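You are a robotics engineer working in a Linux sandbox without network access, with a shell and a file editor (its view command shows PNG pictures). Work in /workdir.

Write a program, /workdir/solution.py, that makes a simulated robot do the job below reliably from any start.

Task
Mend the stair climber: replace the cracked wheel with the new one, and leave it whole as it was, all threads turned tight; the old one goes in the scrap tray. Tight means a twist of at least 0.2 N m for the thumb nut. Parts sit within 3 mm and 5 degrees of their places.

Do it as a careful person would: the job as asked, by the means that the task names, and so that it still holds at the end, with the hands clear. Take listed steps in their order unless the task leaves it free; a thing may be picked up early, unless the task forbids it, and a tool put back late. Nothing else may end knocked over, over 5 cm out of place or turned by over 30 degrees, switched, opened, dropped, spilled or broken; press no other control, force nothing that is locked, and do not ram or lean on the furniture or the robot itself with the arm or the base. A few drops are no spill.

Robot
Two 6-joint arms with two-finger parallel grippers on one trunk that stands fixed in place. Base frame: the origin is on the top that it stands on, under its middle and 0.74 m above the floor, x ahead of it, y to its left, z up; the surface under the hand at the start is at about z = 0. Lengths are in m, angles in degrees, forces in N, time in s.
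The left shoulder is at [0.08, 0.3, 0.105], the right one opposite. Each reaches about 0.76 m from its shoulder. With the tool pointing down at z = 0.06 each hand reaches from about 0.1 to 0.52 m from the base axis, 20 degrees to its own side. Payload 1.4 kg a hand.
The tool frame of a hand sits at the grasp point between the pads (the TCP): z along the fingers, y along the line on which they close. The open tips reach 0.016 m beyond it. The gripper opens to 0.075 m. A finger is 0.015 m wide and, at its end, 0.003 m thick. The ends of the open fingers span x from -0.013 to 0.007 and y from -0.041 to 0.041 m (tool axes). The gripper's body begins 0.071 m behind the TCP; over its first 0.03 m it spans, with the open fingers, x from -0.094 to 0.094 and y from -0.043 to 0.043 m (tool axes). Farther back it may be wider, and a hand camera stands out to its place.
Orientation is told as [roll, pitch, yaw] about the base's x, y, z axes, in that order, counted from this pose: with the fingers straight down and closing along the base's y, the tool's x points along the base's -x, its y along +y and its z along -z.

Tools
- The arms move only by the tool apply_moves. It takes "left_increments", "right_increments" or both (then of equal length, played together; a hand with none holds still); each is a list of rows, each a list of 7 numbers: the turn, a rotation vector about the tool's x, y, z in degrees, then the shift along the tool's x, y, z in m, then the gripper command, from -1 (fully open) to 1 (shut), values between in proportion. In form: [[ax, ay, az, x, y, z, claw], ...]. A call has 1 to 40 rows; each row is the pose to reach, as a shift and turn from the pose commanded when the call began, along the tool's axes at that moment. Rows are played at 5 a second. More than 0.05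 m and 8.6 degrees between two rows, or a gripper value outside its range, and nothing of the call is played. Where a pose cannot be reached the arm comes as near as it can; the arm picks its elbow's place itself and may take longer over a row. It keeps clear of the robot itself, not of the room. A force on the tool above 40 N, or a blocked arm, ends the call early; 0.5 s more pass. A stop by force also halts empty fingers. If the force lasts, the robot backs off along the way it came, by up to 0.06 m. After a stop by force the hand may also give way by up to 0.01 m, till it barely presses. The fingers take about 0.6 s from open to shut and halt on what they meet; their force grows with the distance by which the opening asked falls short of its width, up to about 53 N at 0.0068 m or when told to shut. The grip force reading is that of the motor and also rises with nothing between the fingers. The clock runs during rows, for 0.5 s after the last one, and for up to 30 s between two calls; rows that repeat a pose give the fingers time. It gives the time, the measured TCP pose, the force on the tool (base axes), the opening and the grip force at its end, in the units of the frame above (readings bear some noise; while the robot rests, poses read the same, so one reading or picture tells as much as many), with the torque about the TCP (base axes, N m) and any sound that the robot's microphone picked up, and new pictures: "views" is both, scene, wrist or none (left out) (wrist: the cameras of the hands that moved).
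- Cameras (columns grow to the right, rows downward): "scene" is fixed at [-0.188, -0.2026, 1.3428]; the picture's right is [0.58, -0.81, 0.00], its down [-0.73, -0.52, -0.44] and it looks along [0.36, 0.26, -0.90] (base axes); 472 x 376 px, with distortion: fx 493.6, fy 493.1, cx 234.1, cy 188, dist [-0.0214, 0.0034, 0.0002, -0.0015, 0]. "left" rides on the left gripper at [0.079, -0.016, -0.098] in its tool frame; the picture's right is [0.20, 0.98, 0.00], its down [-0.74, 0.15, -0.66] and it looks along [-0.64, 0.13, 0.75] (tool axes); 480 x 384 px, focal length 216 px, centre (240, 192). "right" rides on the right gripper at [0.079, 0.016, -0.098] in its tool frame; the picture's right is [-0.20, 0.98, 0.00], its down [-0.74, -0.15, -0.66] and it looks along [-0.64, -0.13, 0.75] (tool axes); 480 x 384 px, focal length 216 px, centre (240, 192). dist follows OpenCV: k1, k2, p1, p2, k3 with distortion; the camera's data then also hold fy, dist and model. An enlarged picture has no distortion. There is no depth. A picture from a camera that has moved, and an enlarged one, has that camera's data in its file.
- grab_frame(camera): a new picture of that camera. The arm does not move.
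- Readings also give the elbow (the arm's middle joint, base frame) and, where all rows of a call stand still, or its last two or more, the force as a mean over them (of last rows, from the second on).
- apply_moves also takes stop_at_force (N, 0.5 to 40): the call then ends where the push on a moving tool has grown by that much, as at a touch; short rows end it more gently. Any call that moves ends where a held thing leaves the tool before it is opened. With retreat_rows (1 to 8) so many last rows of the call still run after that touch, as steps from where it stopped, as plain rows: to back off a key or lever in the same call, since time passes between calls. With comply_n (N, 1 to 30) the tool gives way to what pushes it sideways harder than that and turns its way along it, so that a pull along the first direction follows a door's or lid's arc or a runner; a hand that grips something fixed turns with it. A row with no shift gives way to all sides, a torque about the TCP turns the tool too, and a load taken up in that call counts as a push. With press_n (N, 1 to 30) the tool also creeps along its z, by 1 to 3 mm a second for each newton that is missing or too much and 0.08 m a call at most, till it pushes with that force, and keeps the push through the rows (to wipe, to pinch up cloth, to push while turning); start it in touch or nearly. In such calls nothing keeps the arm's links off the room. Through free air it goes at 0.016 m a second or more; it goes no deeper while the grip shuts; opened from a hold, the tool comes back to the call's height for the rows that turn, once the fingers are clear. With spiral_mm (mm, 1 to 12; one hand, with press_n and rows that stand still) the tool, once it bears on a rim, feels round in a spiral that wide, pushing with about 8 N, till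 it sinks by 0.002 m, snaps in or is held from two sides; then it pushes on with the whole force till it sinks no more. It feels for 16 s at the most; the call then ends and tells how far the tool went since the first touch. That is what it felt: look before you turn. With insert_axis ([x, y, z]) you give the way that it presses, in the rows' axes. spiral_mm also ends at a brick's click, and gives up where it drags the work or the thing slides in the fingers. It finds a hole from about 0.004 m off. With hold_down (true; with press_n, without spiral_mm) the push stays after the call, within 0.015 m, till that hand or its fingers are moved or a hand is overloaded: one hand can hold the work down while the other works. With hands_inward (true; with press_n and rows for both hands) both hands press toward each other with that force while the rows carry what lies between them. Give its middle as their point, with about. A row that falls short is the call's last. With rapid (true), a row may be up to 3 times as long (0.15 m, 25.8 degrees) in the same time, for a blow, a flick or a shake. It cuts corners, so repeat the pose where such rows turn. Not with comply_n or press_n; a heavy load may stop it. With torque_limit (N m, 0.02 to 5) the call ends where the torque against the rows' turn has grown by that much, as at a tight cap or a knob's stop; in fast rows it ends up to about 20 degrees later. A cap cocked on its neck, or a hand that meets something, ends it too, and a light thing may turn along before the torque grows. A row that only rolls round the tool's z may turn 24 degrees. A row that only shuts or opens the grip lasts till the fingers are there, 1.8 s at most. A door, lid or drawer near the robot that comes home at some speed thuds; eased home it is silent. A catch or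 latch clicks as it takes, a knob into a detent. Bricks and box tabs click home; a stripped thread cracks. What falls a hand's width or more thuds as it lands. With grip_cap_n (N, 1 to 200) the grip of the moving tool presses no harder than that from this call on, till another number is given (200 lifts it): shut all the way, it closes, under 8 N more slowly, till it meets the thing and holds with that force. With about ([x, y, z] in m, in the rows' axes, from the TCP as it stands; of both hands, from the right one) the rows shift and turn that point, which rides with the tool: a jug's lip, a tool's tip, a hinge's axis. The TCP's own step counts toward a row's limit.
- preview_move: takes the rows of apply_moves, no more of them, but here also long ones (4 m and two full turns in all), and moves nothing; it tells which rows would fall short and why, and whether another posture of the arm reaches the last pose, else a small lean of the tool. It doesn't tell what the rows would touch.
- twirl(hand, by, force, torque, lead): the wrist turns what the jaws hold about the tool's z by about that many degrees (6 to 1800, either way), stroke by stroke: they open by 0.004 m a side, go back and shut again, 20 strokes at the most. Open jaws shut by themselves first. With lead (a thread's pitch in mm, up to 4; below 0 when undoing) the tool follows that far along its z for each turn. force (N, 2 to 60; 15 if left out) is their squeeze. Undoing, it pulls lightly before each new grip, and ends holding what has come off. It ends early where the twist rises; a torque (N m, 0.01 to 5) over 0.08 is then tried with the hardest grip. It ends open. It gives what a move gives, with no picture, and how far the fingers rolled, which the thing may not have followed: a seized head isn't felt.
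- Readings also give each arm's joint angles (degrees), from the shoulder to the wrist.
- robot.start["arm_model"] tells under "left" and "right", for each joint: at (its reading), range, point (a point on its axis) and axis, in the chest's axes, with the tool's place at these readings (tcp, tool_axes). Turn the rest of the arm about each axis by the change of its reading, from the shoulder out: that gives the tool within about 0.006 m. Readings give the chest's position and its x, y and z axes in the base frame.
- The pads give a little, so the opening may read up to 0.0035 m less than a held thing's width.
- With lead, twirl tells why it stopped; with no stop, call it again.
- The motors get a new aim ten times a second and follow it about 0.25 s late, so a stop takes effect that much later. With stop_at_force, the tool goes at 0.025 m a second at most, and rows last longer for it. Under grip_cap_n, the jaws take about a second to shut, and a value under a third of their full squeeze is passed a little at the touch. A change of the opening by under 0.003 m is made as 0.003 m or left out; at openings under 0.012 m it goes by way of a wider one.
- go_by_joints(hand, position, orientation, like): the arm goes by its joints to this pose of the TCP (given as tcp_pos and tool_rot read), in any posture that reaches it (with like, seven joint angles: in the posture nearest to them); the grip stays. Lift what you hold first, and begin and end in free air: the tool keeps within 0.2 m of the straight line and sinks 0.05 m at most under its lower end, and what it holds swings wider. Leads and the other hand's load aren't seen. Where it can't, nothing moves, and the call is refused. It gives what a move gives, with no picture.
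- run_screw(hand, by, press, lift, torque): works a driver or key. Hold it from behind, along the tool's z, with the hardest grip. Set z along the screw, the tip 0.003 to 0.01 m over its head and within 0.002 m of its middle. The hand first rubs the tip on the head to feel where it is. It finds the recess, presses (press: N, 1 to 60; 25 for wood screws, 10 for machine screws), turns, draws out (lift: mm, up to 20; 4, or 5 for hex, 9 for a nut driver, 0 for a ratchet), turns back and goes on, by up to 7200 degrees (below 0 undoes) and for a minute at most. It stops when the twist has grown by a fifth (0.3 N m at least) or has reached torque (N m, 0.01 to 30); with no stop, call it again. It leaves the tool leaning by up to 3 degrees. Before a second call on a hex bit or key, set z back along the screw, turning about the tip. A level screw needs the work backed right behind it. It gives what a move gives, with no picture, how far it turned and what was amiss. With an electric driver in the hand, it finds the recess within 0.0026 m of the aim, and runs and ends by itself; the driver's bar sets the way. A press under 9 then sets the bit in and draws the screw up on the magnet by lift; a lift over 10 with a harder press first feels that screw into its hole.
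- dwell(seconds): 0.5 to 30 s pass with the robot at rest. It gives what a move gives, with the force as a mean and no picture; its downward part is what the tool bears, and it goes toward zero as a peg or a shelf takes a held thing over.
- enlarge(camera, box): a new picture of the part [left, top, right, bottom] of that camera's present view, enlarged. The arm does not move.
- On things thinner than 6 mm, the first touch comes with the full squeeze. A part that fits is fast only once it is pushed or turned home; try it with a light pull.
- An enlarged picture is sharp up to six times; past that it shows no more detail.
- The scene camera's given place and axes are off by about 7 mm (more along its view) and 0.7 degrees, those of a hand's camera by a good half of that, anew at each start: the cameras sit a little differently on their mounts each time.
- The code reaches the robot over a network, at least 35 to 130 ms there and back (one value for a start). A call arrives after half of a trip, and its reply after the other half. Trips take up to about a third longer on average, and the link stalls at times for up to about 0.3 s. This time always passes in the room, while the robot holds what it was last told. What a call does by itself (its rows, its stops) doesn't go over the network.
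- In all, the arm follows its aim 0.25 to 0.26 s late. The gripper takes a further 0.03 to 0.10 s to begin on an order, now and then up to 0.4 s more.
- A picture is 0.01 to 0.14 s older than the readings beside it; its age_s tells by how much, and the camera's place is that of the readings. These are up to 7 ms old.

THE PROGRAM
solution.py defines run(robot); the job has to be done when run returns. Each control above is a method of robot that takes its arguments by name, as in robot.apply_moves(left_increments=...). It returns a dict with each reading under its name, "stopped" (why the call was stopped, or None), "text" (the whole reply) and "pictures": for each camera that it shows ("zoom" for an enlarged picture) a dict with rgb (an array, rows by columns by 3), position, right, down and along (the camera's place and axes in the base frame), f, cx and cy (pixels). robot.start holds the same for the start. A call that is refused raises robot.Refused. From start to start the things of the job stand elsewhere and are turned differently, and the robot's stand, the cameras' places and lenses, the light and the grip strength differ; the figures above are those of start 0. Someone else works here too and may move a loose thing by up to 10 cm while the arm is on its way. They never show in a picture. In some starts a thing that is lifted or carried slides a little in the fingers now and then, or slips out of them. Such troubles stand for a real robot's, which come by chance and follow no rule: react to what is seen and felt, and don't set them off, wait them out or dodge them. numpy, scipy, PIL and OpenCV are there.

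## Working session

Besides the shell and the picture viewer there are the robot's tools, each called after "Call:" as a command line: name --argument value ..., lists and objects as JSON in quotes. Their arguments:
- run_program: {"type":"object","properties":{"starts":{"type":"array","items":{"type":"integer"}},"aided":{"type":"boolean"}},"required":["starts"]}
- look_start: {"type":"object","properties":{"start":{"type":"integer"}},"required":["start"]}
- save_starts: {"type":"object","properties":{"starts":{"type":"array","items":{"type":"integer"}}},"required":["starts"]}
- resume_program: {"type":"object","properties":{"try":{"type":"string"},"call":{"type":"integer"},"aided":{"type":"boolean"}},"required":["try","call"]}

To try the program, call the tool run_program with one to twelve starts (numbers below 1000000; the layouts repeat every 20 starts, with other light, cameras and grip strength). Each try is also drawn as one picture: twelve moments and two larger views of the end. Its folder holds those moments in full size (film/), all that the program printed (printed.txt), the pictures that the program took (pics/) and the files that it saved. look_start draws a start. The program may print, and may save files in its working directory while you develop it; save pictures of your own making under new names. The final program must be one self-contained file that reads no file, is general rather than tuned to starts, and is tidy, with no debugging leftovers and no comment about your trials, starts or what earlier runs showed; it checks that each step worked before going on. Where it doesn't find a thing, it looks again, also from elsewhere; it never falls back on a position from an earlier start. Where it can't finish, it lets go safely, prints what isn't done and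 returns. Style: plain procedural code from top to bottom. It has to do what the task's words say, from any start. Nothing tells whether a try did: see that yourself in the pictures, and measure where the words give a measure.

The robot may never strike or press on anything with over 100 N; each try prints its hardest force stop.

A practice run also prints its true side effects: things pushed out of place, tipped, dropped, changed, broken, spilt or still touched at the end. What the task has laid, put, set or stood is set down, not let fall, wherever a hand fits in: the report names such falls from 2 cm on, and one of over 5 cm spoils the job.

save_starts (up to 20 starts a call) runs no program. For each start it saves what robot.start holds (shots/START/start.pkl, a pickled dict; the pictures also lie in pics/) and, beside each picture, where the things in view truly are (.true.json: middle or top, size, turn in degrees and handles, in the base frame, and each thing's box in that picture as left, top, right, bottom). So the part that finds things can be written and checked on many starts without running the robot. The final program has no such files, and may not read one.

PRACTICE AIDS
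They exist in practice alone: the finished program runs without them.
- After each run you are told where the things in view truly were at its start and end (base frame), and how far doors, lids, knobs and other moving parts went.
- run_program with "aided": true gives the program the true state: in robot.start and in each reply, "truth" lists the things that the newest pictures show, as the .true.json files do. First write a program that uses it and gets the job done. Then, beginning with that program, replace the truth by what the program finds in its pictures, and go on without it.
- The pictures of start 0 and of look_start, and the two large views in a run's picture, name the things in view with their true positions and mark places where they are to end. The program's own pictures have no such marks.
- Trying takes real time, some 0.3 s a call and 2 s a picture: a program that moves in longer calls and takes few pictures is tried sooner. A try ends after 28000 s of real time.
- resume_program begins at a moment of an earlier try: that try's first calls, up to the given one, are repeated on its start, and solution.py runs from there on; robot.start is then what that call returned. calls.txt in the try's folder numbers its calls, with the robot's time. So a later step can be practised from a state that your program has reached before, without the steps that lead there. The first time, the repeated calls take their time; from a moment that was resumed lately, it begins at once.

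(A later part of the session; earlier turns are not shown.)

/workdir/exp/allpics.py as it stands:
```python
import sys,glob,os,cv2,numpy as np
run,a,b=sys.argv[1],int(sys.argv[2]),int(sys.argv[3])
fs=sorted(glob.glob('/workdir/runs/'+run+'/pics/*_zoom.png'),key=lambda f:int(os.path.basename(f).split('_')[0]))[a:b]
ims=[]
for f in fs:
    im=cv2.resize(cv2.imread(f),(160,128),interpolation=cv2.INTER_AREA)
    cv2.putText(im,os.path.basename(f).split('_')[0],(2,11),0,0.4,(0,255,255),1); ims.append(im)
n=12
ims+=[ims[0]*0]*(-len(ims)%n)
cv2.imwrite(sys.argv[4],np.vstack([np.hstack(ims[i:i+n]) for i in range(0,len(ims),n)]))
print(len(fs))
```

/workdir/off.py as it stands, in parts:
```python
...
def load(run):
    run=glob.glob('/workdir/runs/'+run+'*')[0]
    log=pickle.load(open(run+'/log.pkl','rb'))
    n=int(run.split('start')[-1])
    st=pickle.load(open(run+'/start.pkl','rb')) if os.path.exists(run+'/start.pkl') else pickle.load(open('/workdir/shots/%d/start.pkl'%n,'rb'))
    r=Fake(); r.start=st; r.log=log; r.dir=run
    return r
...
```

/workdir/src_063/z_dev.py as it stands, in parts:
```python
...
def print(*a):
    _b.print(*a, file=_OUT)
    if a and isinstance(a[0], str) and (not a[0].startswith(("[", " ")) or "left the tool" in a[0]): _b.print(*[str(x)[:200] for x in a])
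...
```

View /workdir/runs/064_start250/film.png

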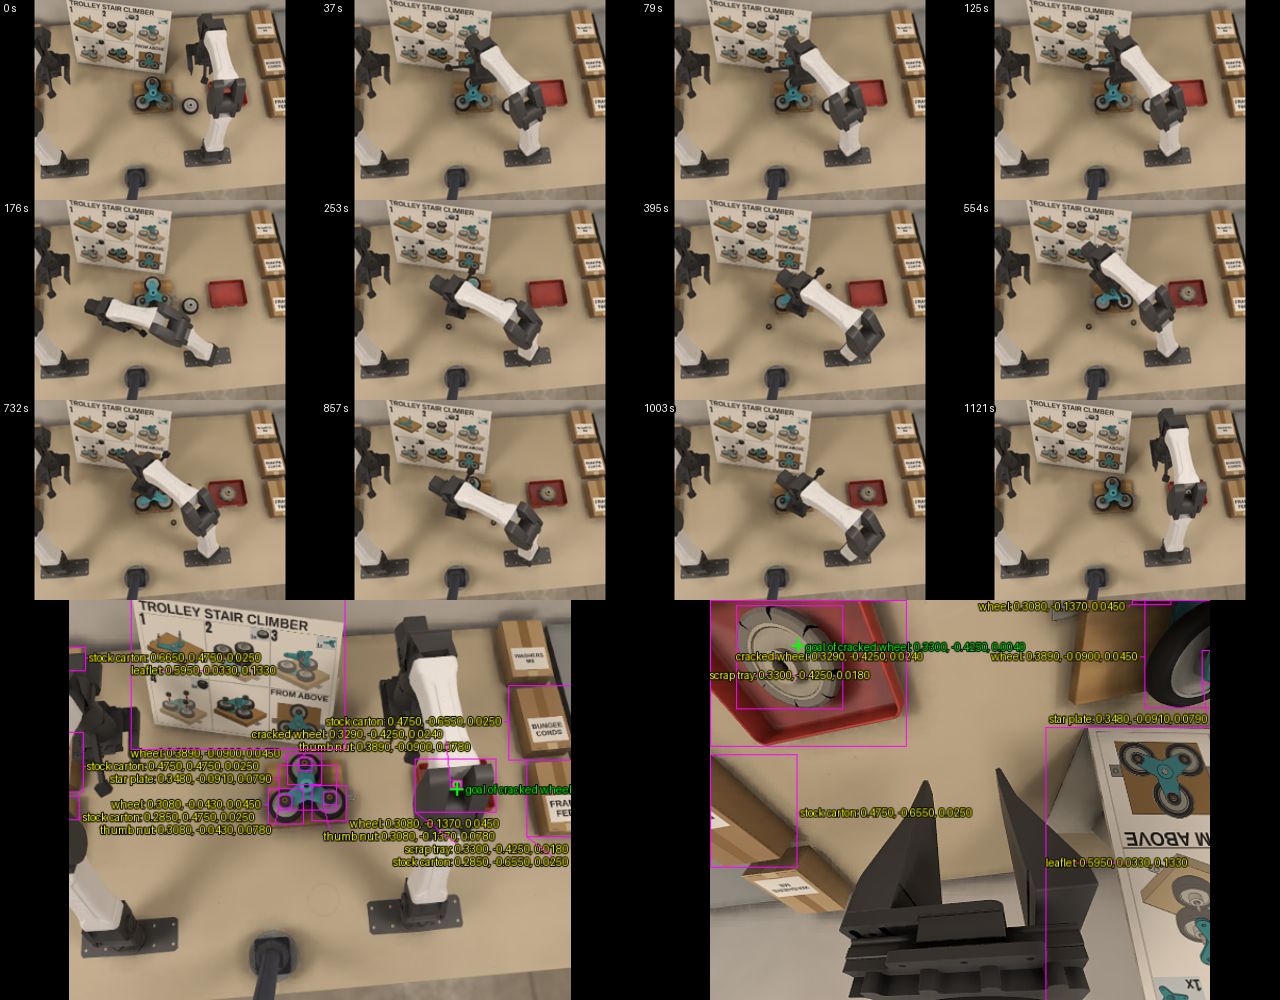

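View /workdir/m.png

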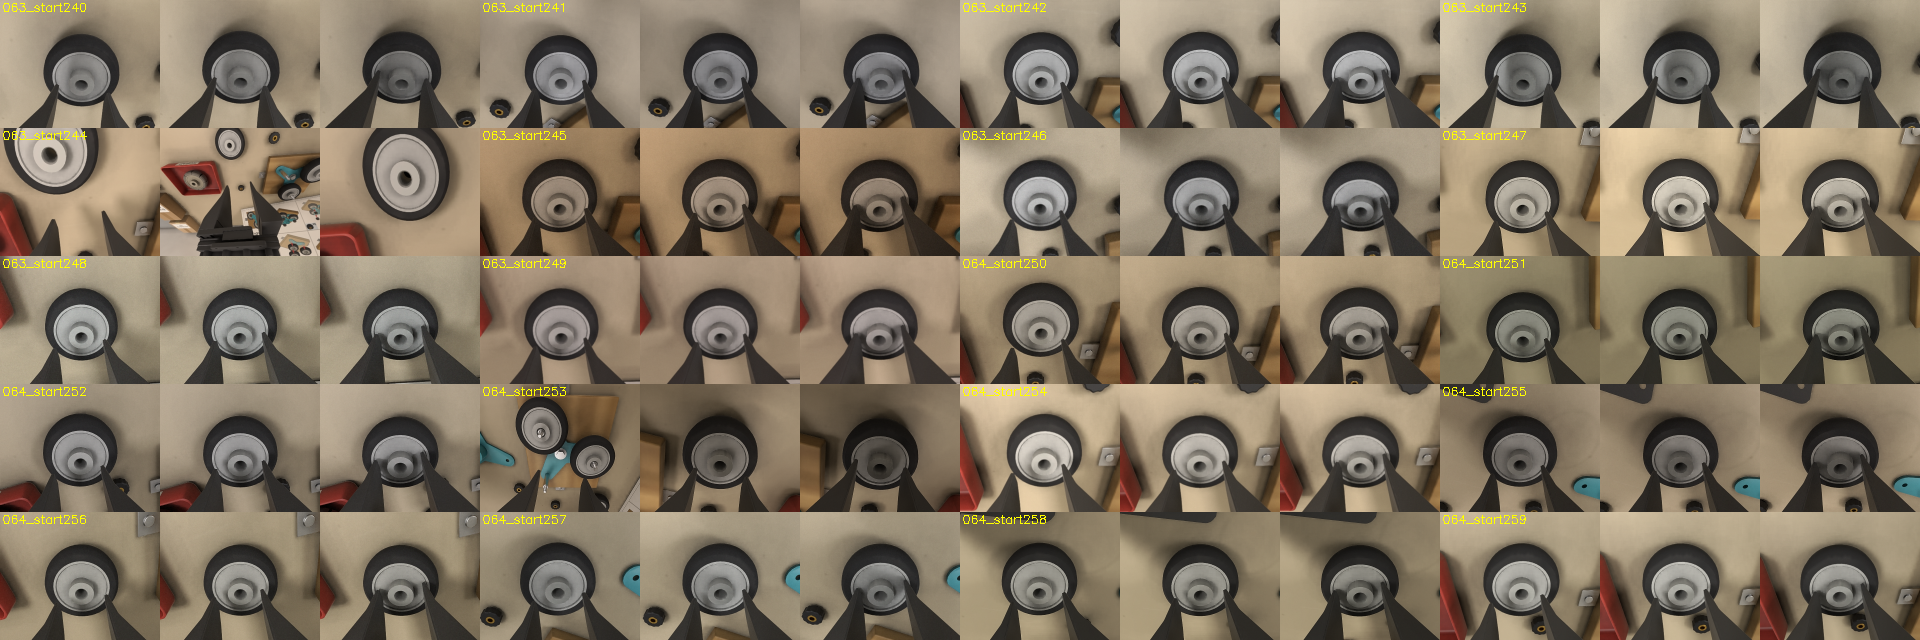

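```bash
cd /workdir && python3 exp/allpics.py 064_start250 0 120 tmp/a.png; python3 exp/allpics.py 064_start250 120 264 tmp/b.png; python3 exp/allpics.py 063_start244 60 204 tmp/c.png
```

```text
120
130
144
```

View /workdir/tmp/a.png

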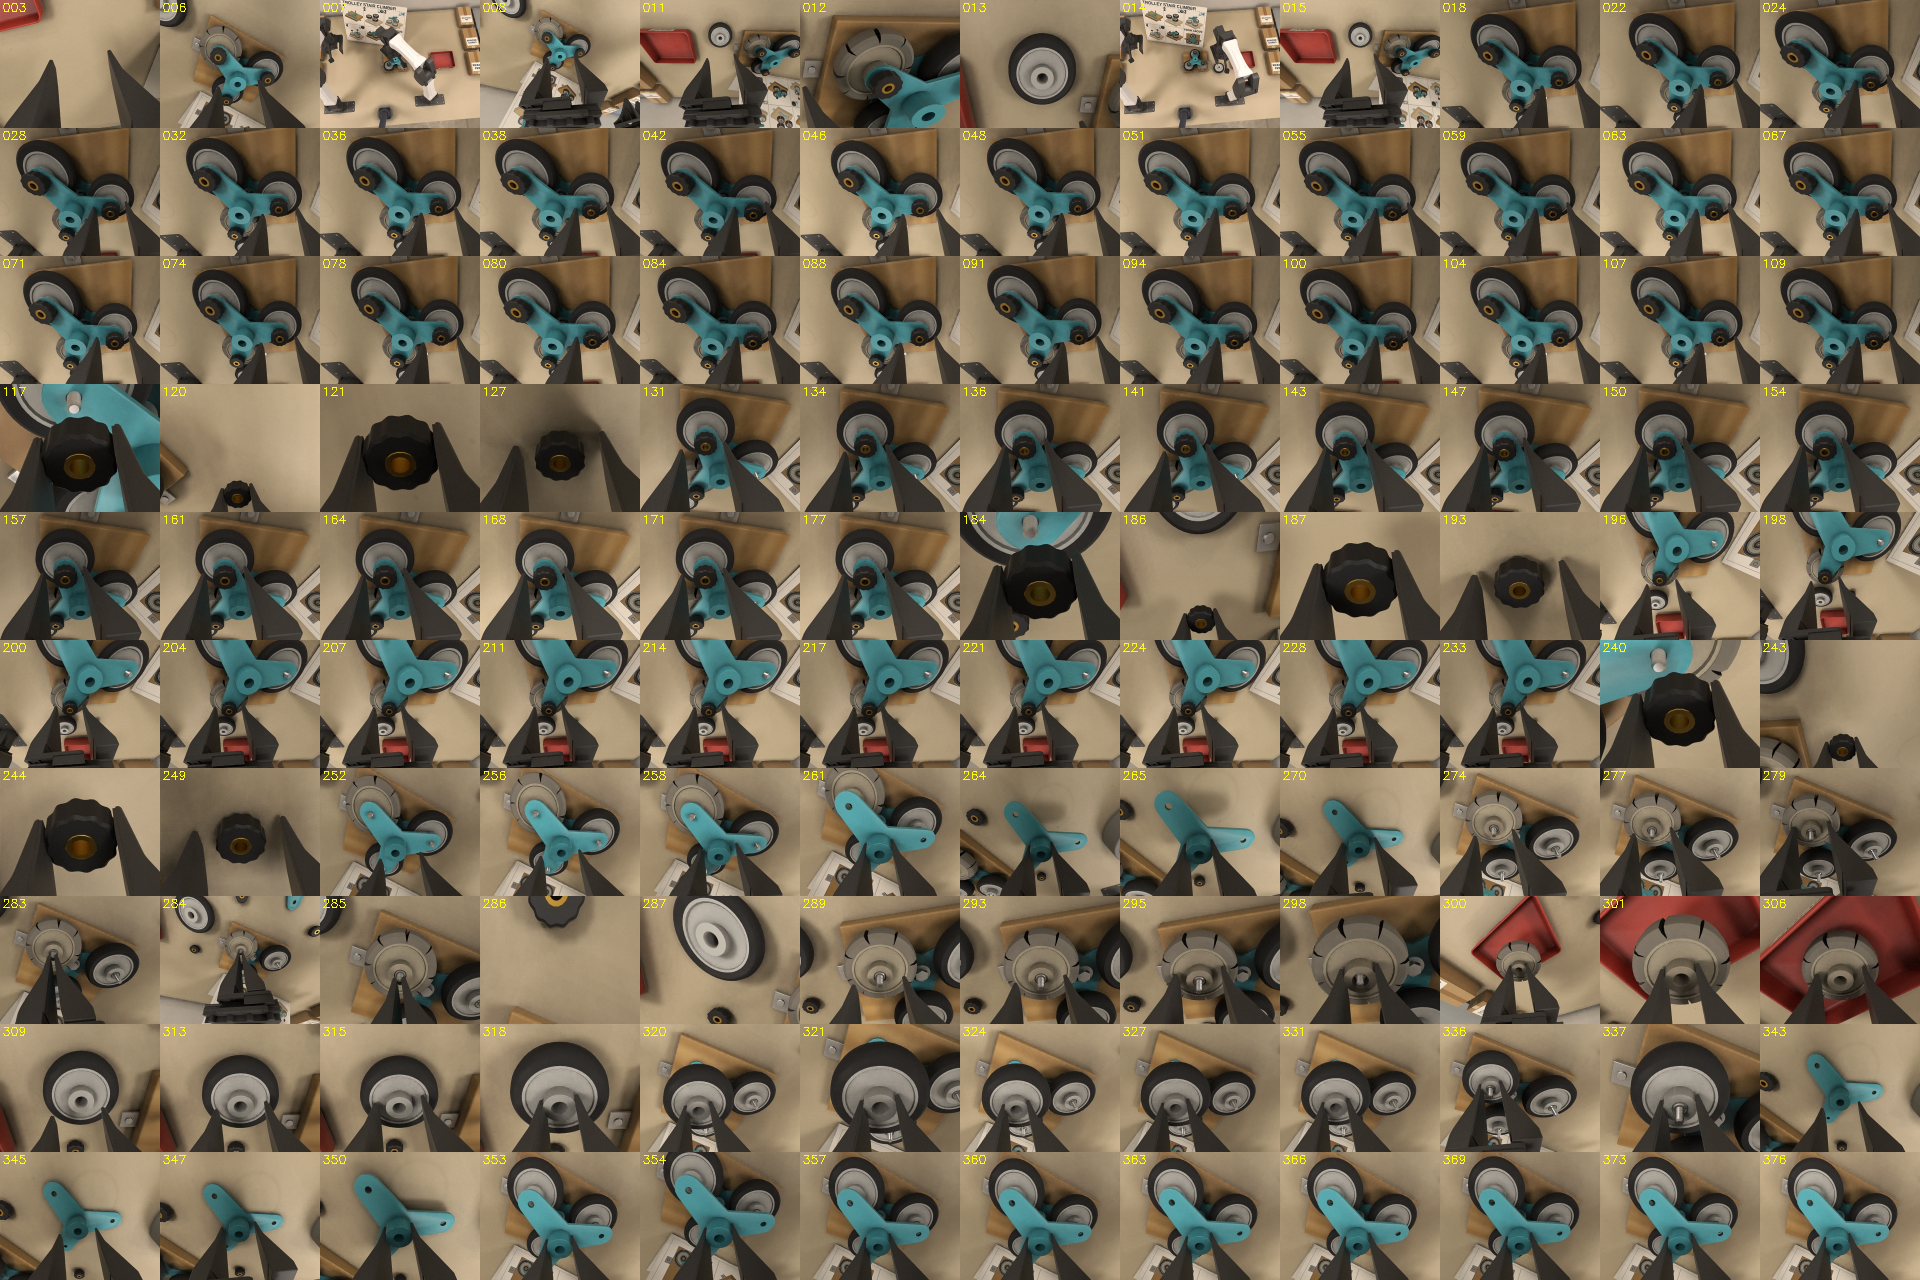

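View /workdir/tmp/b.png

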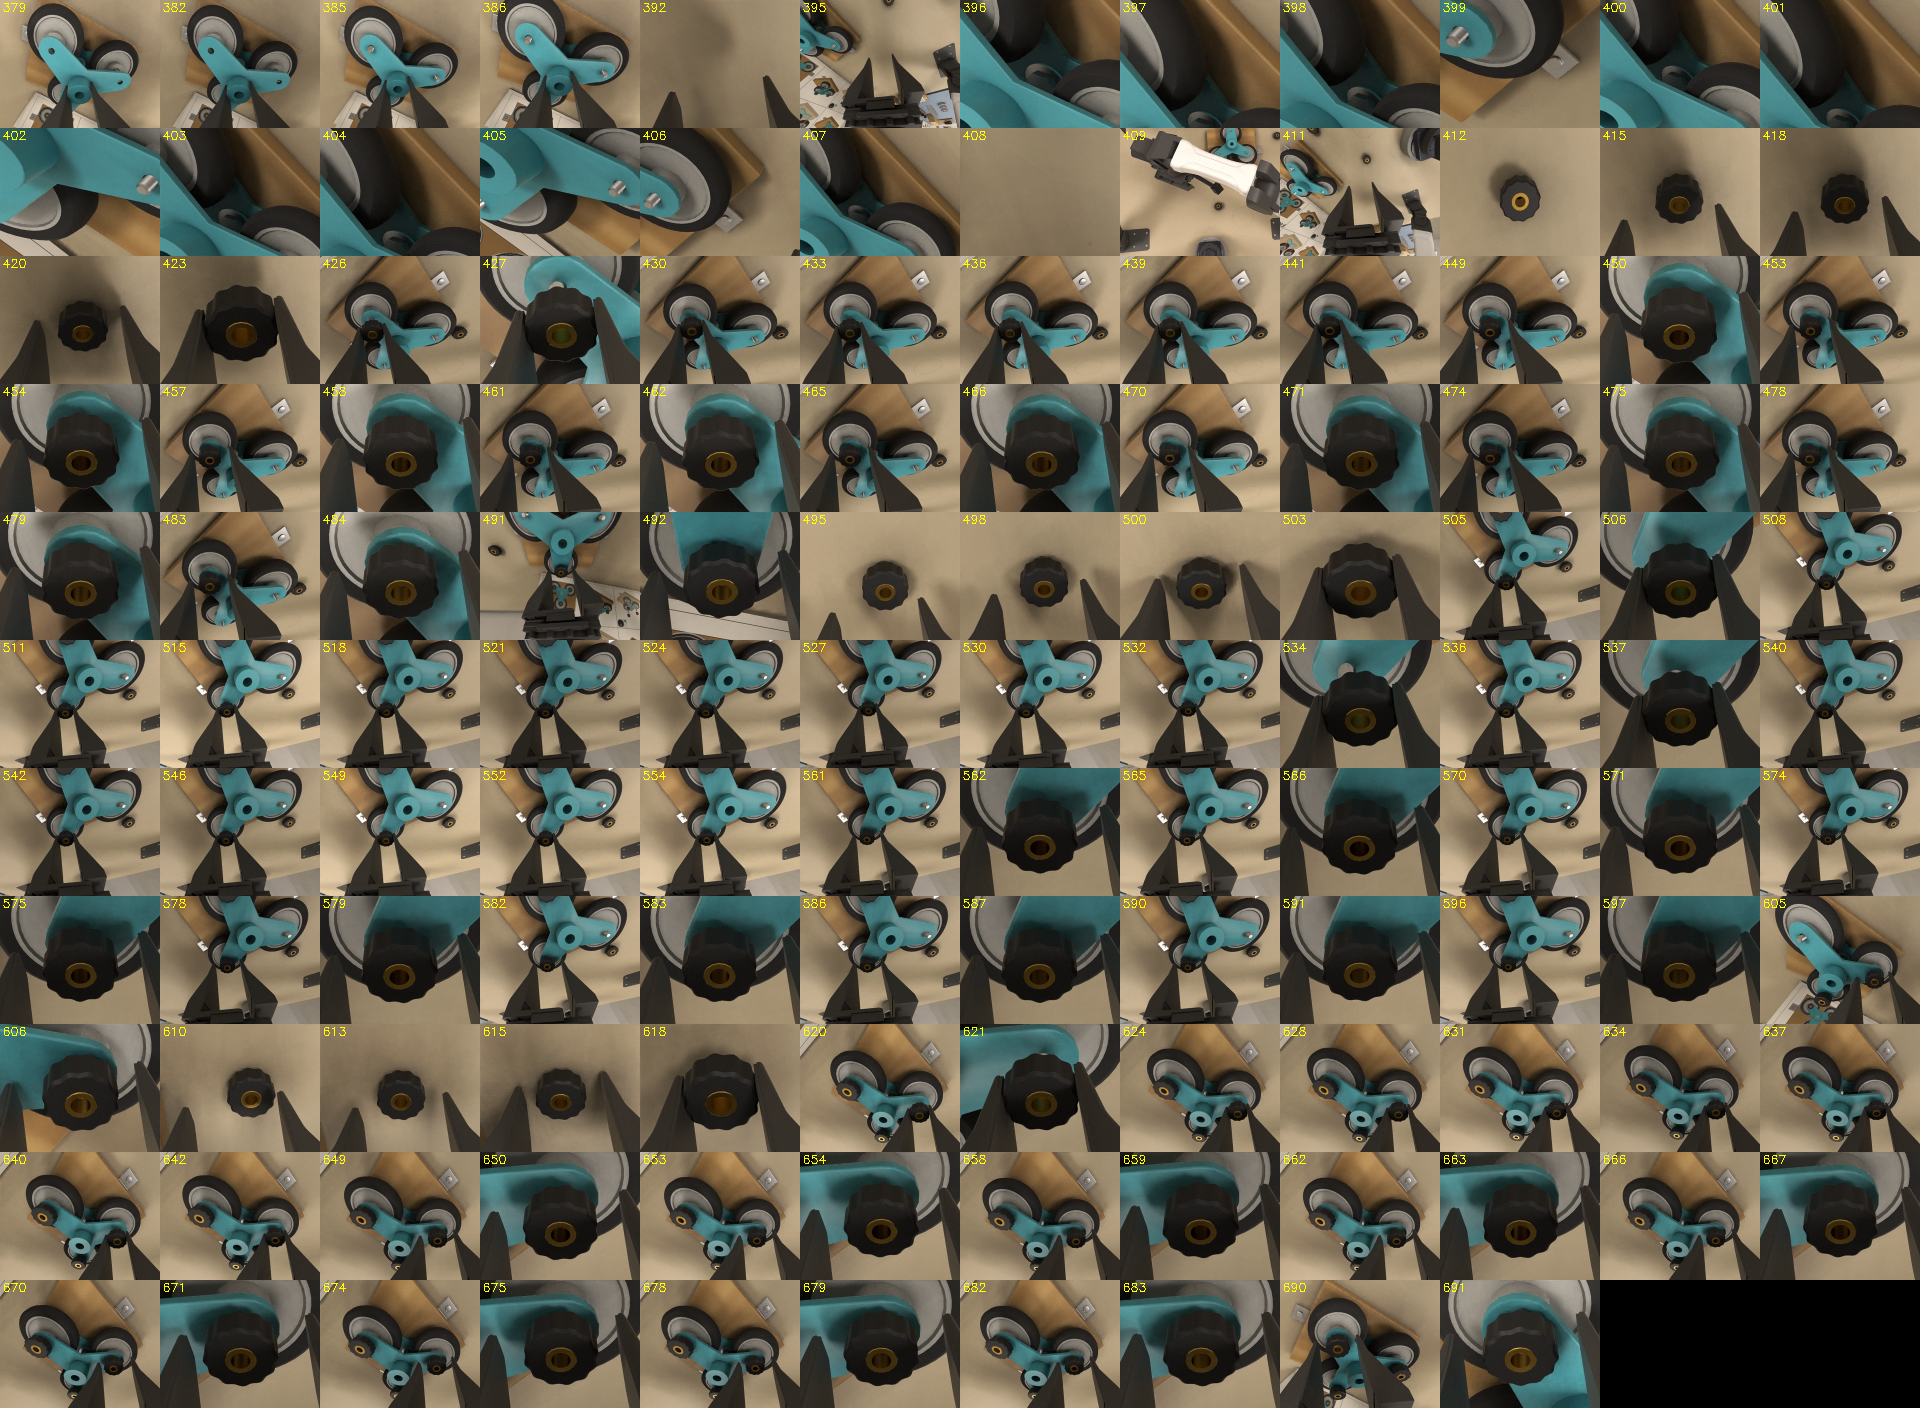

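View /workdir/tmp/c.png

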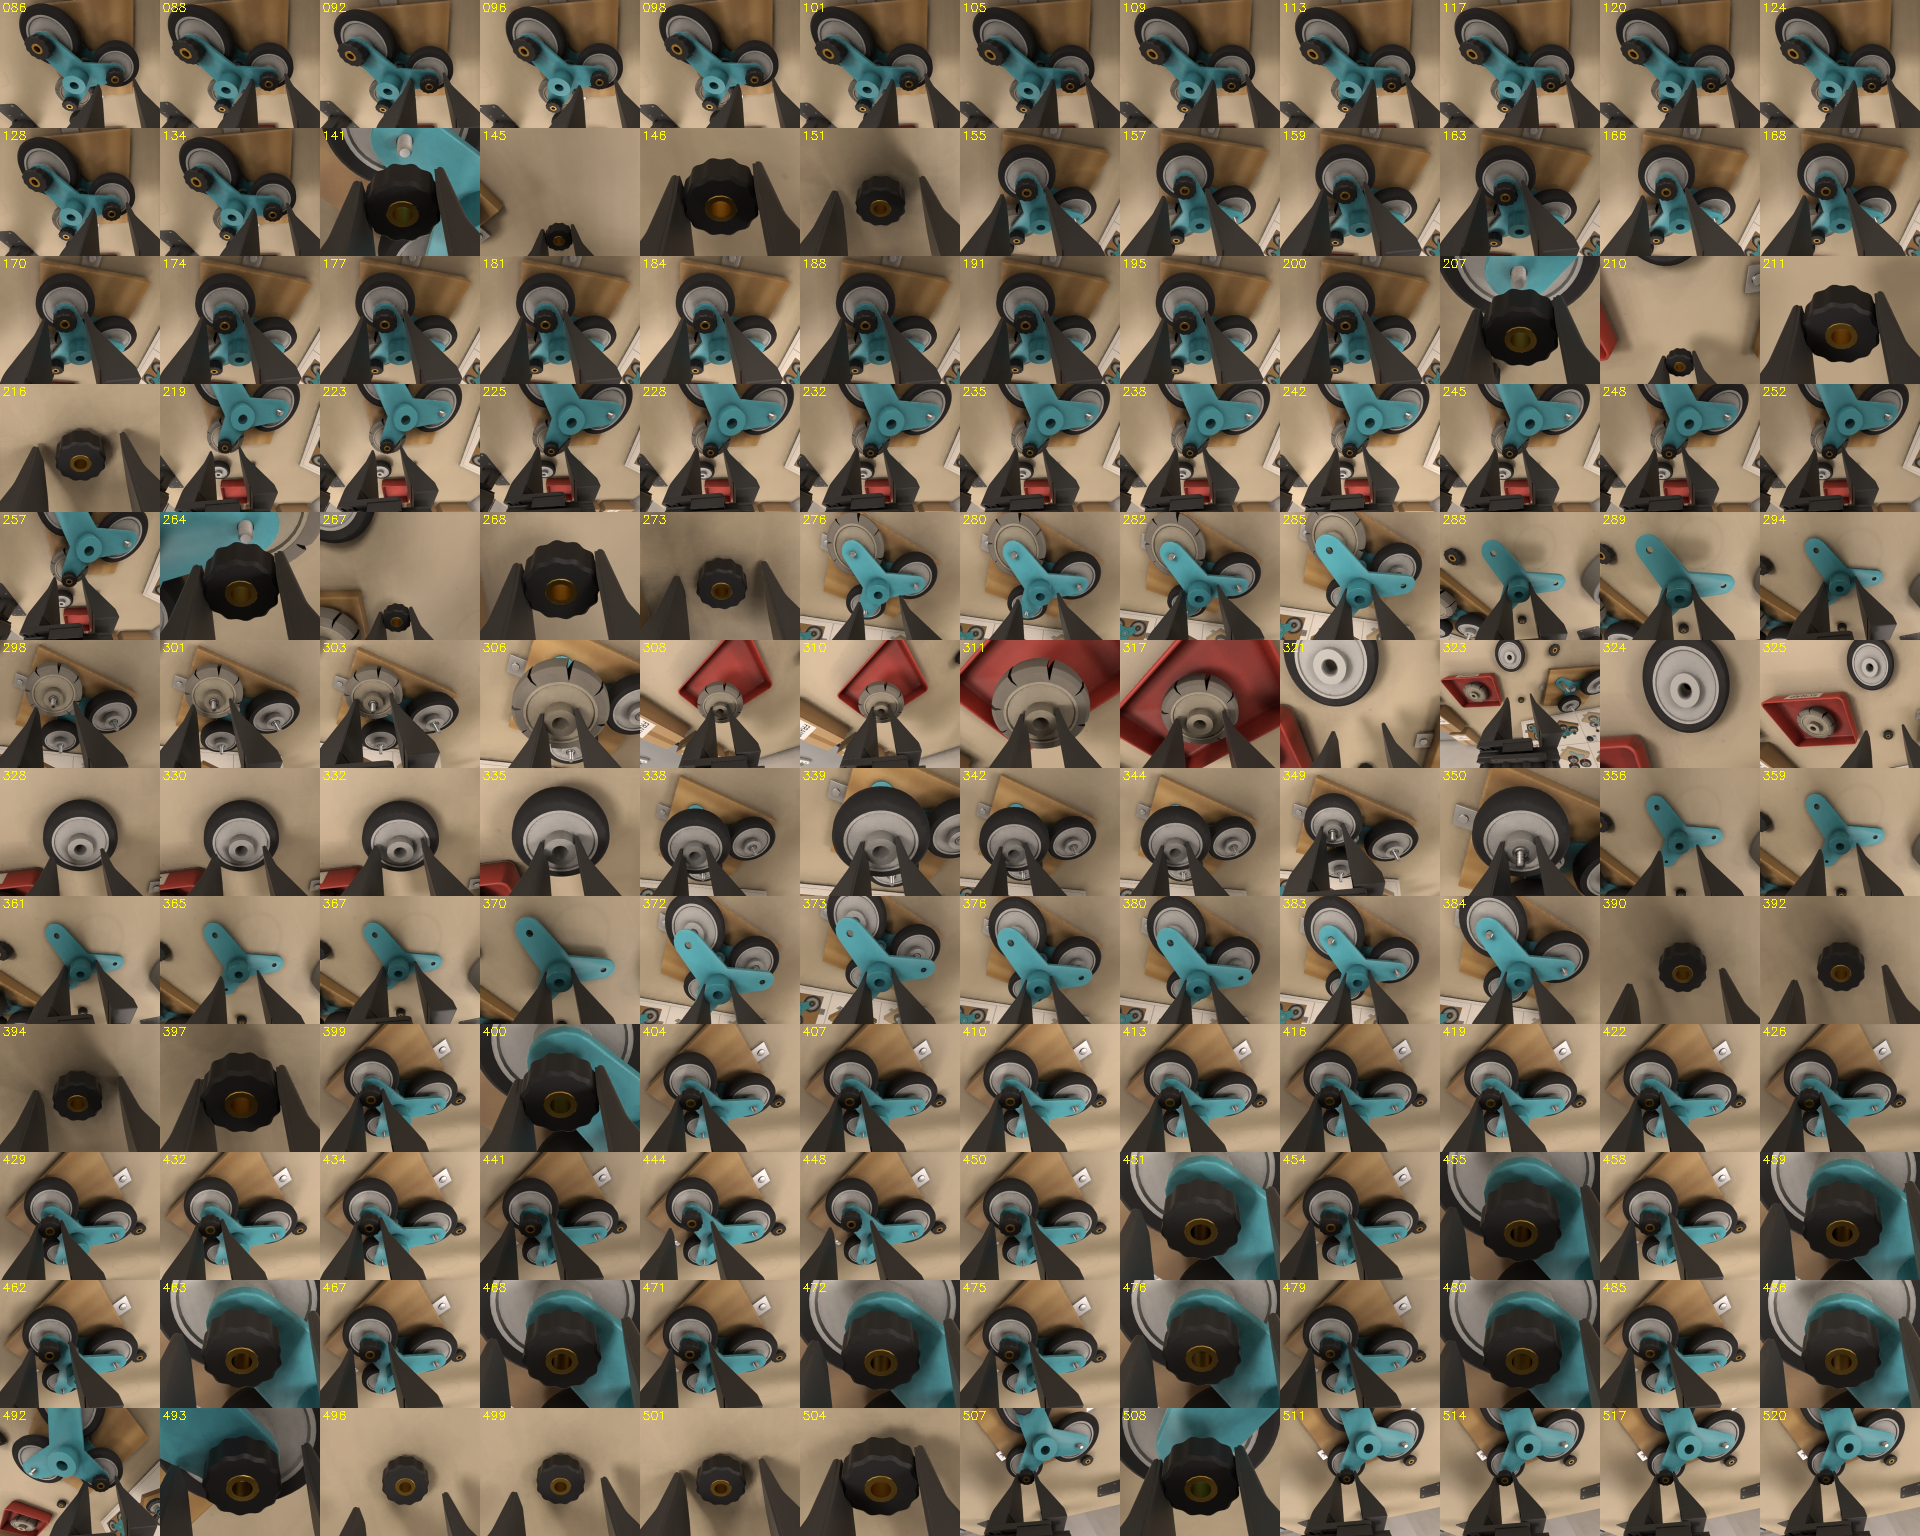

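```bash
cd /workdir && cat runs/064_start250/pics/284_zoom.json | head -40 | tr -d '\n '; echo; cat > tmp/ev.py <<'P'
import glob,json,os,cv2,numpy as np
rows=[]
for r in sorted(glob.glob('runs/063_*')+glob.glob('runs/064_*')):
    fs=sorted(glob.glob(r+'/pics/*_zoom.png'),key=lambda f:int(os.path.basename(f).split('_')[0]))
    base=json.load(open(r+'/pics/000_right.json'))
    hits=[]
    for k,f in enumerate(fs):
        j=json.load(open(f[:-3]+'json'))
        n=int(os.path.basename(f).split('_')[0])
        p=np.array(j['position'])
        al=np.array(j['along'])
        if n>30 and (p[2]>0.6 or p[2]>0.225): hits.append((n,k,round(p[2],2),round(j['f'])))
    print(r[-8:],[(n,z,f) for n,k,z,f in hits][:14])
P
python3 tmp/ev.py
```

```text
{"position":[0.2407,-0.1601,0.2006],"right":[-0.3795,0.9249,-0.0195],"down":[0.736,0.3146,0.5994],"along":[0.5606,0.2132,-0.8002],"f":216.4,"cx":240.0,"cy":192.0,"age_s":0.05}
start240 [(69, np.float64(0.23), 1204), (132, np.float64(0.23), 1204), (191, np.float64(0.23), 1204), (265, np.float64(0.23), 348), (266, np.float64(0.23), 540)]
start241 [(247, np.float64(0.23), 550), (272, np.float64(0.24), 411), (273, np.float64(0.24), 544), (275, np.float64(0.23), 403), (278, np.float64(0.23), 405)]
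start242 [(241, np.float64(0.23), 533), (263, np.float64(0.24), 383), (264, np.float64(0.24), 540), (266, np.float64(0.23), 378), (268, np.float64(0.23), 380)]
start243 [(229, np.float64(0.23), 584), (253, np.float64(0.23), 353), (254, np.float64(0.23), 597), (256, np.float64(0.23), 351), (258, np.float64(0.23), 349), (392, np.float64(0.24), 216), (393, np.float64(0.24), 1204), (394, np.float64(0.24), 1204), (395, np.float64(0.24), 497), (422, np.float64(0.25), 216), (423, np.float64(0.25), 1187), (424, np.float64(0.25), 1167)]
start244 [(31, np.float64(0.24), 288), (32, np.float64(0.24), 216), (33, np.float64(0.24), 565), (34, np.float64(0.24), 526), (35, np.float64(0.24), 519), (36, np.float64(0.24), 472), (37, np.float64(0.24), 529), (38, np.float64(0.24), 401), (40, np.float64(0.24), 431), (41, np.float64(0.24), 536), (42, np.float64(0.24), 665), (43, np.float64(1.36), 1342), (46, np.float64(0.23), 216), (47, np.float64(0.23), 536)]
start245 [(78, np.float64(0.24), 216), (79, np.float64(0.24), 1154), (97, np.float64(0.24), 216), (98, np.float64(0.24), 1154), (270, np.float64(0.23), 547), (293, np.float64(0.24), 394), (294, np.float64(0.24), 552), (296, np.float64(0.23), 389), (298, np.float64(0.23), 386), (302, np.float64(0.23), 388), (304, np.float64(0.23), 388)]
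start246 [(250, np.float64(0.23), 558), (275, np.float64(0.24), 409), (276, np.float64(0.24), 558), (280, np.float64(0.23), 403), (287, np.float64(0.24), 411), (288, np.float64(0.24), 558), (290, np.float64(0.23), 404)]
start247 [(231, np.float64(0.23), 540), (256, np.float64(0.23), 403), (257, np.float64(0.23), 547), (260, np.float64(0.23), 401), (263, np.float64(0.23), 403)]
start248 [(216, np.float64(0.23), 332), (245, np.float64(0.23), 490), (270, np.float64(0.23), 366), (271, np.float64(0.23), 497), (273, np.float64(0.23), 366)]
start249 [(229, np.float64(0.23), 550), (250, np.float64(0.23), 403), (251, np.float64(0.23), 550), (255, np.float64(0.23), 403), (257, np.float64(0.23), 405)]
start250 [(320, np.float64(0.24), 411), (321, np.float64(0.24), 577), (324, np.float64(0.23), 401), (327, np.float64(0.23), 406), (395, np.float64(0.24), 216), (396, np.float64(0.24), 971), (397, np.float64(0.24), 903), (398, np.float64(0.24), 894), (399, np.float64(0.24), 1187), (400, np.float64(0.24), 823), (401, np.float64(0.24), 884), (402, np.float64(0.24), 1123), (403, np.float64(0.24), 775), (404, np.float64(0.24), 838)]
start251 [(231, np.float64(0.23), 538), (256, np.float64(0.23), 370), (257, np.float64(0.23), 540), (259, np.float64(0.23), 375), (262, np.float64(0.24), 380), (265, np.float64(0.23), 376), (273, np.float64(0.24), 382), (274, np.float64(0.24), 547), (276, np.float64(0.23), 378), (279, np.float64(0.23), 379), (281, np.float64(0.23), 376), (284, np.float64(0.25), 392), (285, np.float64(0.25), 216), (286, np.float64(0.25), 543)]
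start252 [(234, np.float64(0.23), 547), (263, np.float64(0.23), 386), (264, np.float64(0.23), 550), (270, np.float64(0.23), 383), (273, np.float64(0.23), 380), (275, np.float64(0.23), 383)]
start253 [(229, np.float64(0.25), 467), (231, np.float64(0.25), 364), (248, np.float64(0.25), 375), (249, np.float64(0.25), 216), (250, np.float64(0.25), 533), (251, np.float64(0.25), 1129), (252, np.float64(0.25), 274), (279, np.float64(0.25), 383), (292, np.float64(0.23), 327), (293, np.float64(0.23), 574), (296, np.float64(0.23), 325), (299, np.float64(0.23), 330), (301, np.float64(0.23), 327)]
start254 [(201, np.float64(0.23), 343), (231, np.float64(0.24), 550), (254, np.float64(0.24), 403), (255, np.float64(0.24), 558), (258, np.float64(0.23), 396)]
start255 [(209, np.float64(0.23), 335), (244, np.float64(0.24), 540), (270, np.float64(0.24), 398), (271, np.float64(0.24), 543), (274, np.float64(0.24), 388), (276, np.float64(0.23), 389), (278, np.float64(0.24), 390)]
start256 [(229, np.float64(0.23), 543), (252, np.float64(0.23), 380), (253, np.float64(0.23), 547), (256, np.float64(0.23), 380), (258, np.float64(0.23), 381), (264, np.float64(0.24), 386), (265, np.float64(0.24), 550), (267, np.float64(0.23), 381), (269, np.float64(0.23), 382)]
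start257 [(247, np.float64(0.23), 558), (276, np.float64(0.24), 409), (277, np.float64(0.24), 571), (281, np.float64(0.23), 404), (284, np.float64(0.23), 403), (287, np.float64(0.23), 401), (290, np.float64(0.23), 401)]
start258 [(226, np.float64(0.23), 536), (255, np.float64(0.24), 386), (256, np.float64(0.24), 550), (259, np.float64(0.23), 380), (261, np.float64(0.23), 379)]
start259 [(231, np.float64(0.23), 568), (256, np.float64(0.24), 419), (257, np.float64(0.24), 562), (260, np.float64(0.23), 411), (263, np.float64(0.23), 414), (265, np.float64(0.23), 413)]
```

```bash
cd /workdir && cat > tmp/ev.py <<'P'
import glob,json,os,cv2,numpy as np
rows=[]
for r in sorted(glob.glob('runs/063_*')+glob.glob('runs/064_*')):
    fs=sorted(glob.glob(r+'/pics/*_zoom.png'),key=lambda f:int(os.path.basename(f).split('_')[0]))
    J=[json.load(open(f[:-3]+'json')) for f in fs]; N=[int(os.path.basename(f).split('_')[0]) for f in fs]
    # a search: a whole hand view followed at once by an enlarged one from the same place, from viewpoint height
    hits=[k for k in range(len(fs)-1) if N[k]>22 and abs(J[k]['f']-216)<3 and J[k]['position'][2]>0.195 and N[k+1]==N[k]+1]
    print(r[-8:],[N[k] for k in hits])
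    last=-99
    for k in hits:
        if k-last>8:
            ims=[]
            for i in range(k-5,k+7):
                im=cv2.resize(cv2.imread(fs[i]),(160,128),interpolation=cv2.INTER_AREA)
                cv2.putText(im,r[-3:]+':%d'%N[i],(2,11),0,0.4,(0,255,255),1); ims.append(im)
            rows.append(np.hstack(ims))
        last=k
cv2.imwrite('tmp/ev.png',np.vstack(rows))
P
python3 tmp/ev.py
```

```text
start240 [444, 448, 469, 478]
start241 []
start242 []
start243 [392, 422]
start244 [32, 46, 58, 75, 323]
start245 [78, 97]
start246 []
start247 []
start248 []
start249 []
start250 [284, 395, 411]
start251 [285]
start252 []
start253 [249]
start254 [409]
start255 []
start256 []
start257 []
start258 []
start259 []
```

View /workdir/tmp/ev.png

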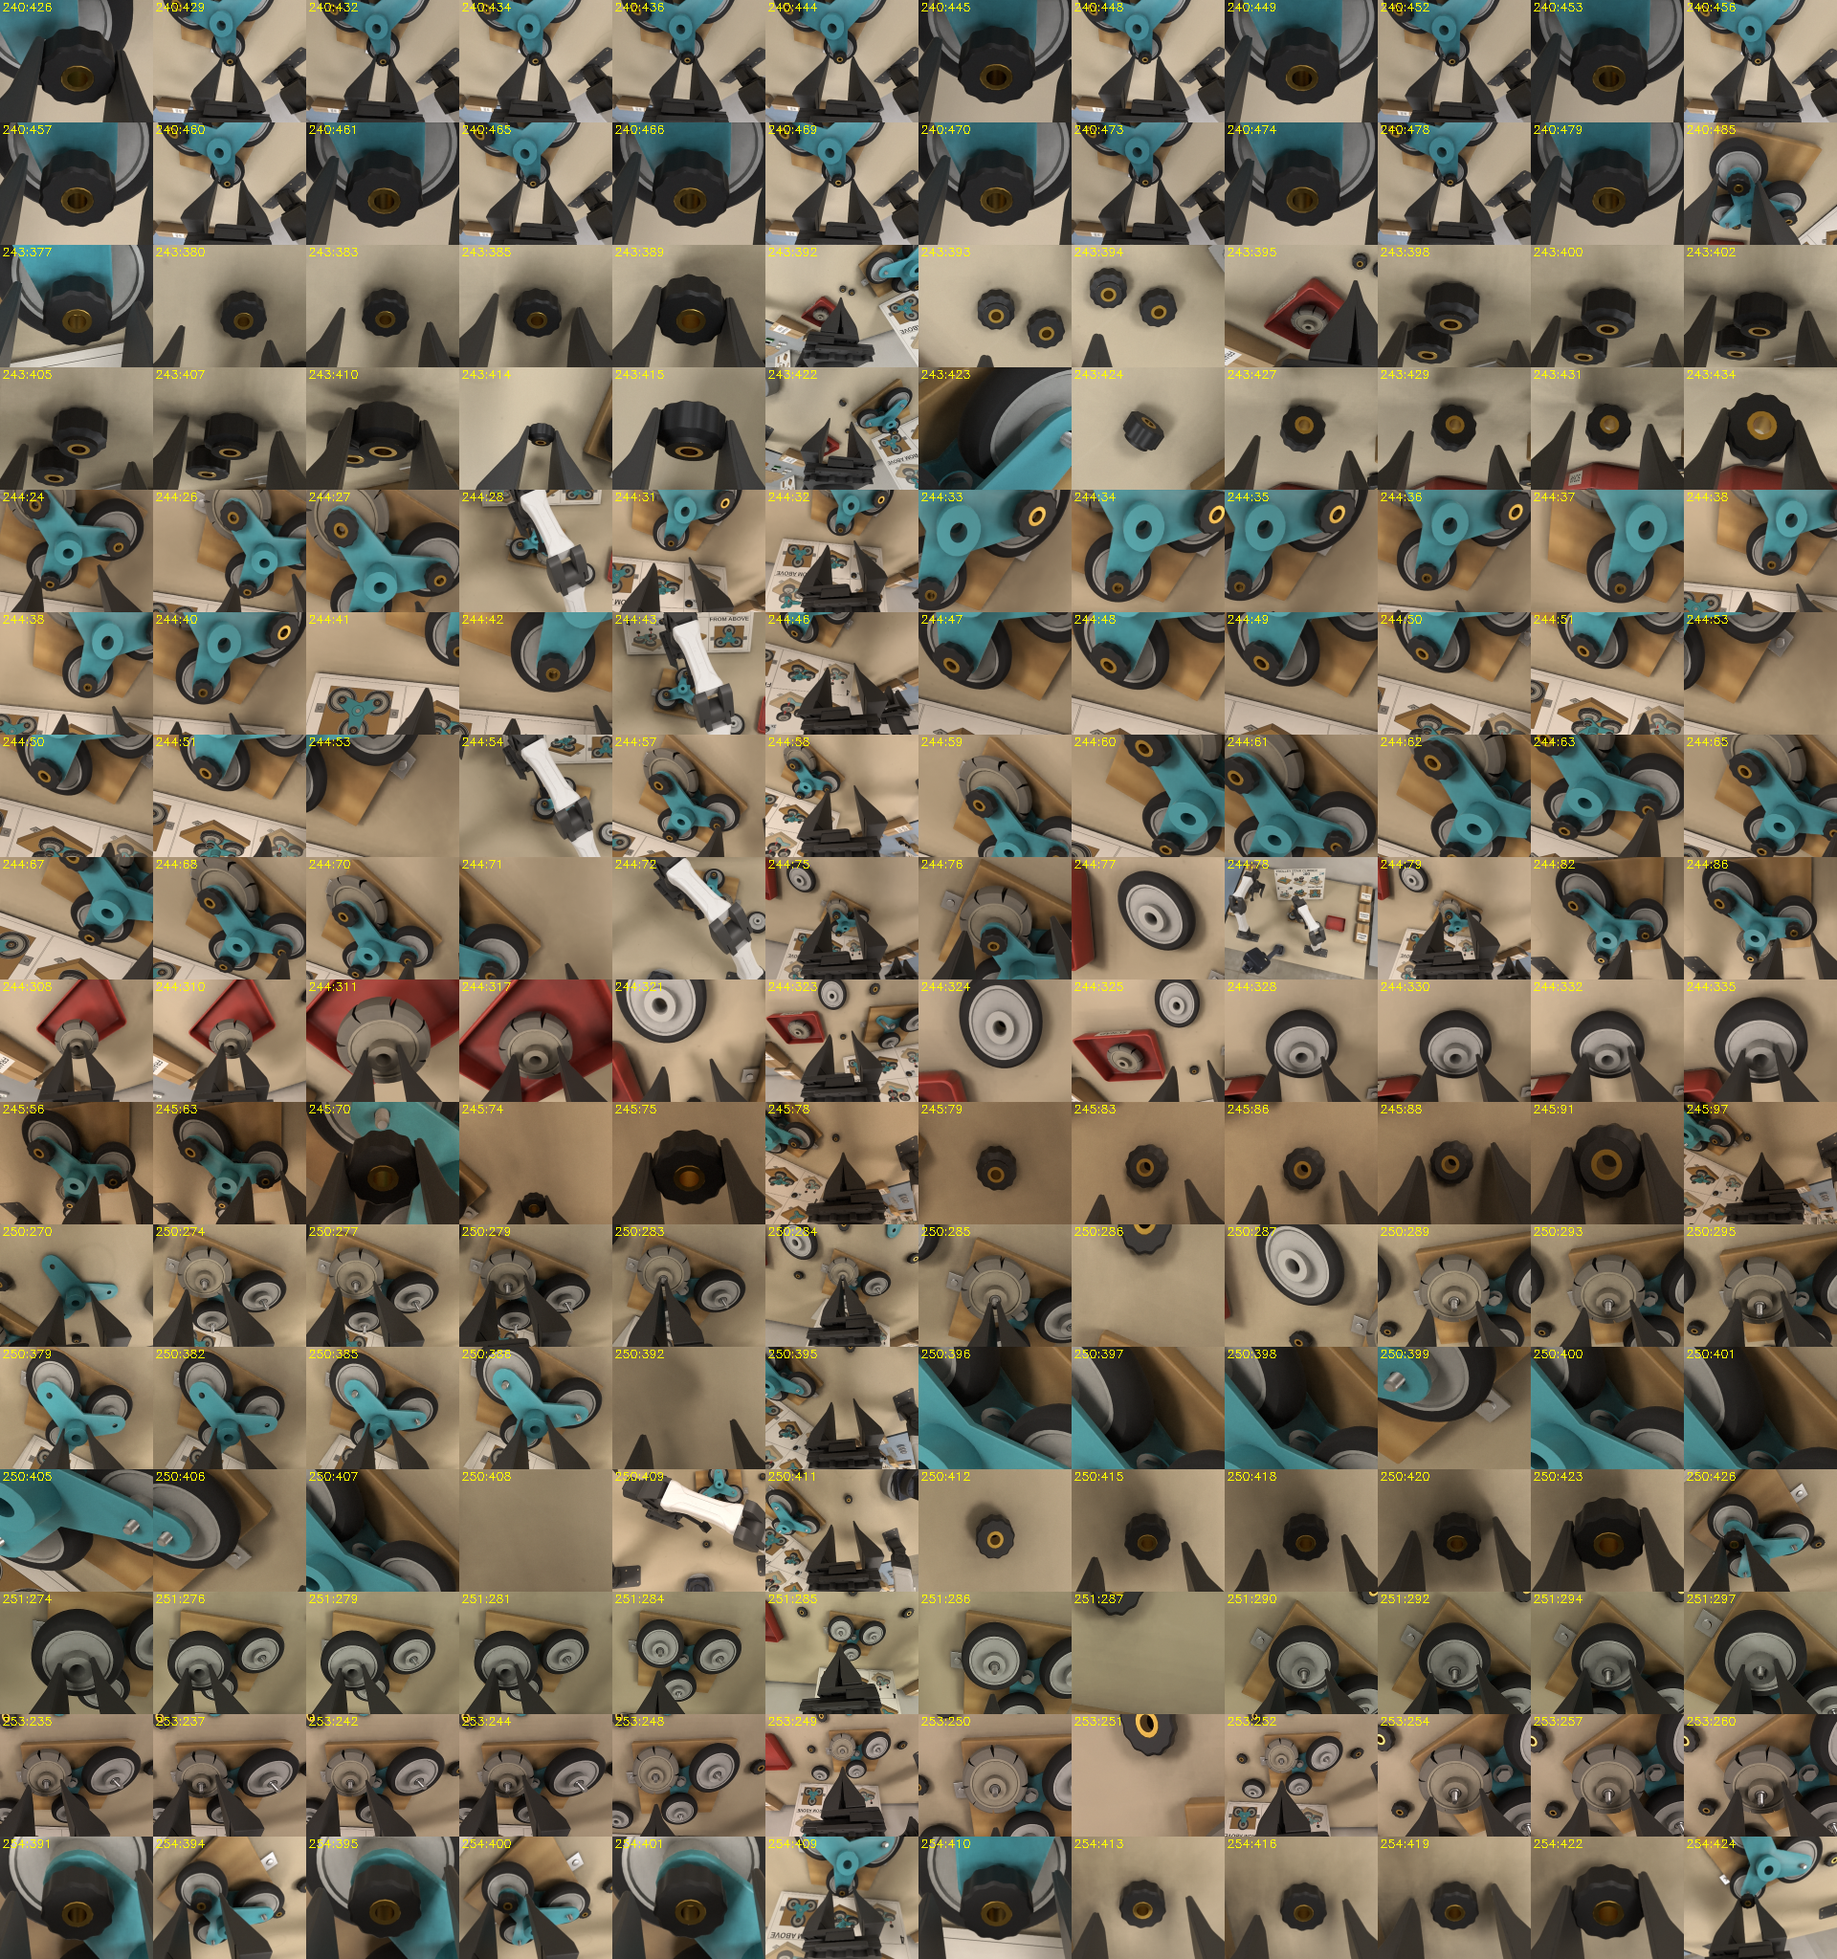

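```bash
cd /workdir && python3 - <<'P'
import glob,os,cv2,numpy as np,json
def sheet(r,a,b):
    fs=[f for f in sorted(glob.glob(r+'/pics/*_zoom.png'),key=lambda f:int(os.path.basename(f).split('_')[0])) if a<=int(os.path.basename(f).split('_')[0])<=b]
    ims=[]
    for f in fs:
        j=json.load(open(f[:-3]+'json'))
        im=cv2.resize(cv2.imread(f),(240,192),interpolation=cv2.INTER_AREA)
        cv2.putText(im,r[-3:]+':'+os.path.basename(f).split('_')[0]+' z%.3f'%j['position'][2],(2,13),0,0.45,(0,255,255),1); ims.append(im)
    ims+=[ims[0]*0]*(-len(ims)%8)
    return np.vstack([np.hstack(ims[i:i+8]) for i in range(0,len(ims),8)])
cv2.imwrite('tmp/a.png',np.vstack([sheet('runs/063_start245',70,135),sheet('runs/063_start243',385,470)]))
P
sed -n 66,100p runs/063_start245/calls.txt | tr '\n' ';'
```

```text
66 135.3 s enlarge;67 137.9 s apply_moves;68 138.0 s enlarge;69 140.5 s apply_moves;70 140.6 s enlarge;71 142.2 s apply_moves;72 144.0 s apply_moves;73 144.1 s enlarge;74 146.0 s preview_move;75 149.4 s apply_moves;76 153.8 s apply_moves;77 153.9 s enlarge;78 154.1 s enlarge;79 160.0 s apply_moves;80 160.1 s enlarge;81 162.8 s apply_moves;82 162.9 s enlarge;83 164.9 s apply_moves;84 165.0 s enlarge;85 166.1 s apply_moves;86 167.9 s apply_moves;87 168.0 s enlarge;88 168.2 s preview_move;89 171.7 s apply_moves;90 171.8 s enlarge;91 171.9 s enlarge;92 173.8 s apply_moves;93 175.8 s apply_moves;94 177.1 s apply_moves;95 178.1 s apply_moves;96 178.2 s enlarge;97 180.1 s apply_moves;98 187.7 s apply_moves;99 187.8 s enlarge;100 190.5 s apply_moves;
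```

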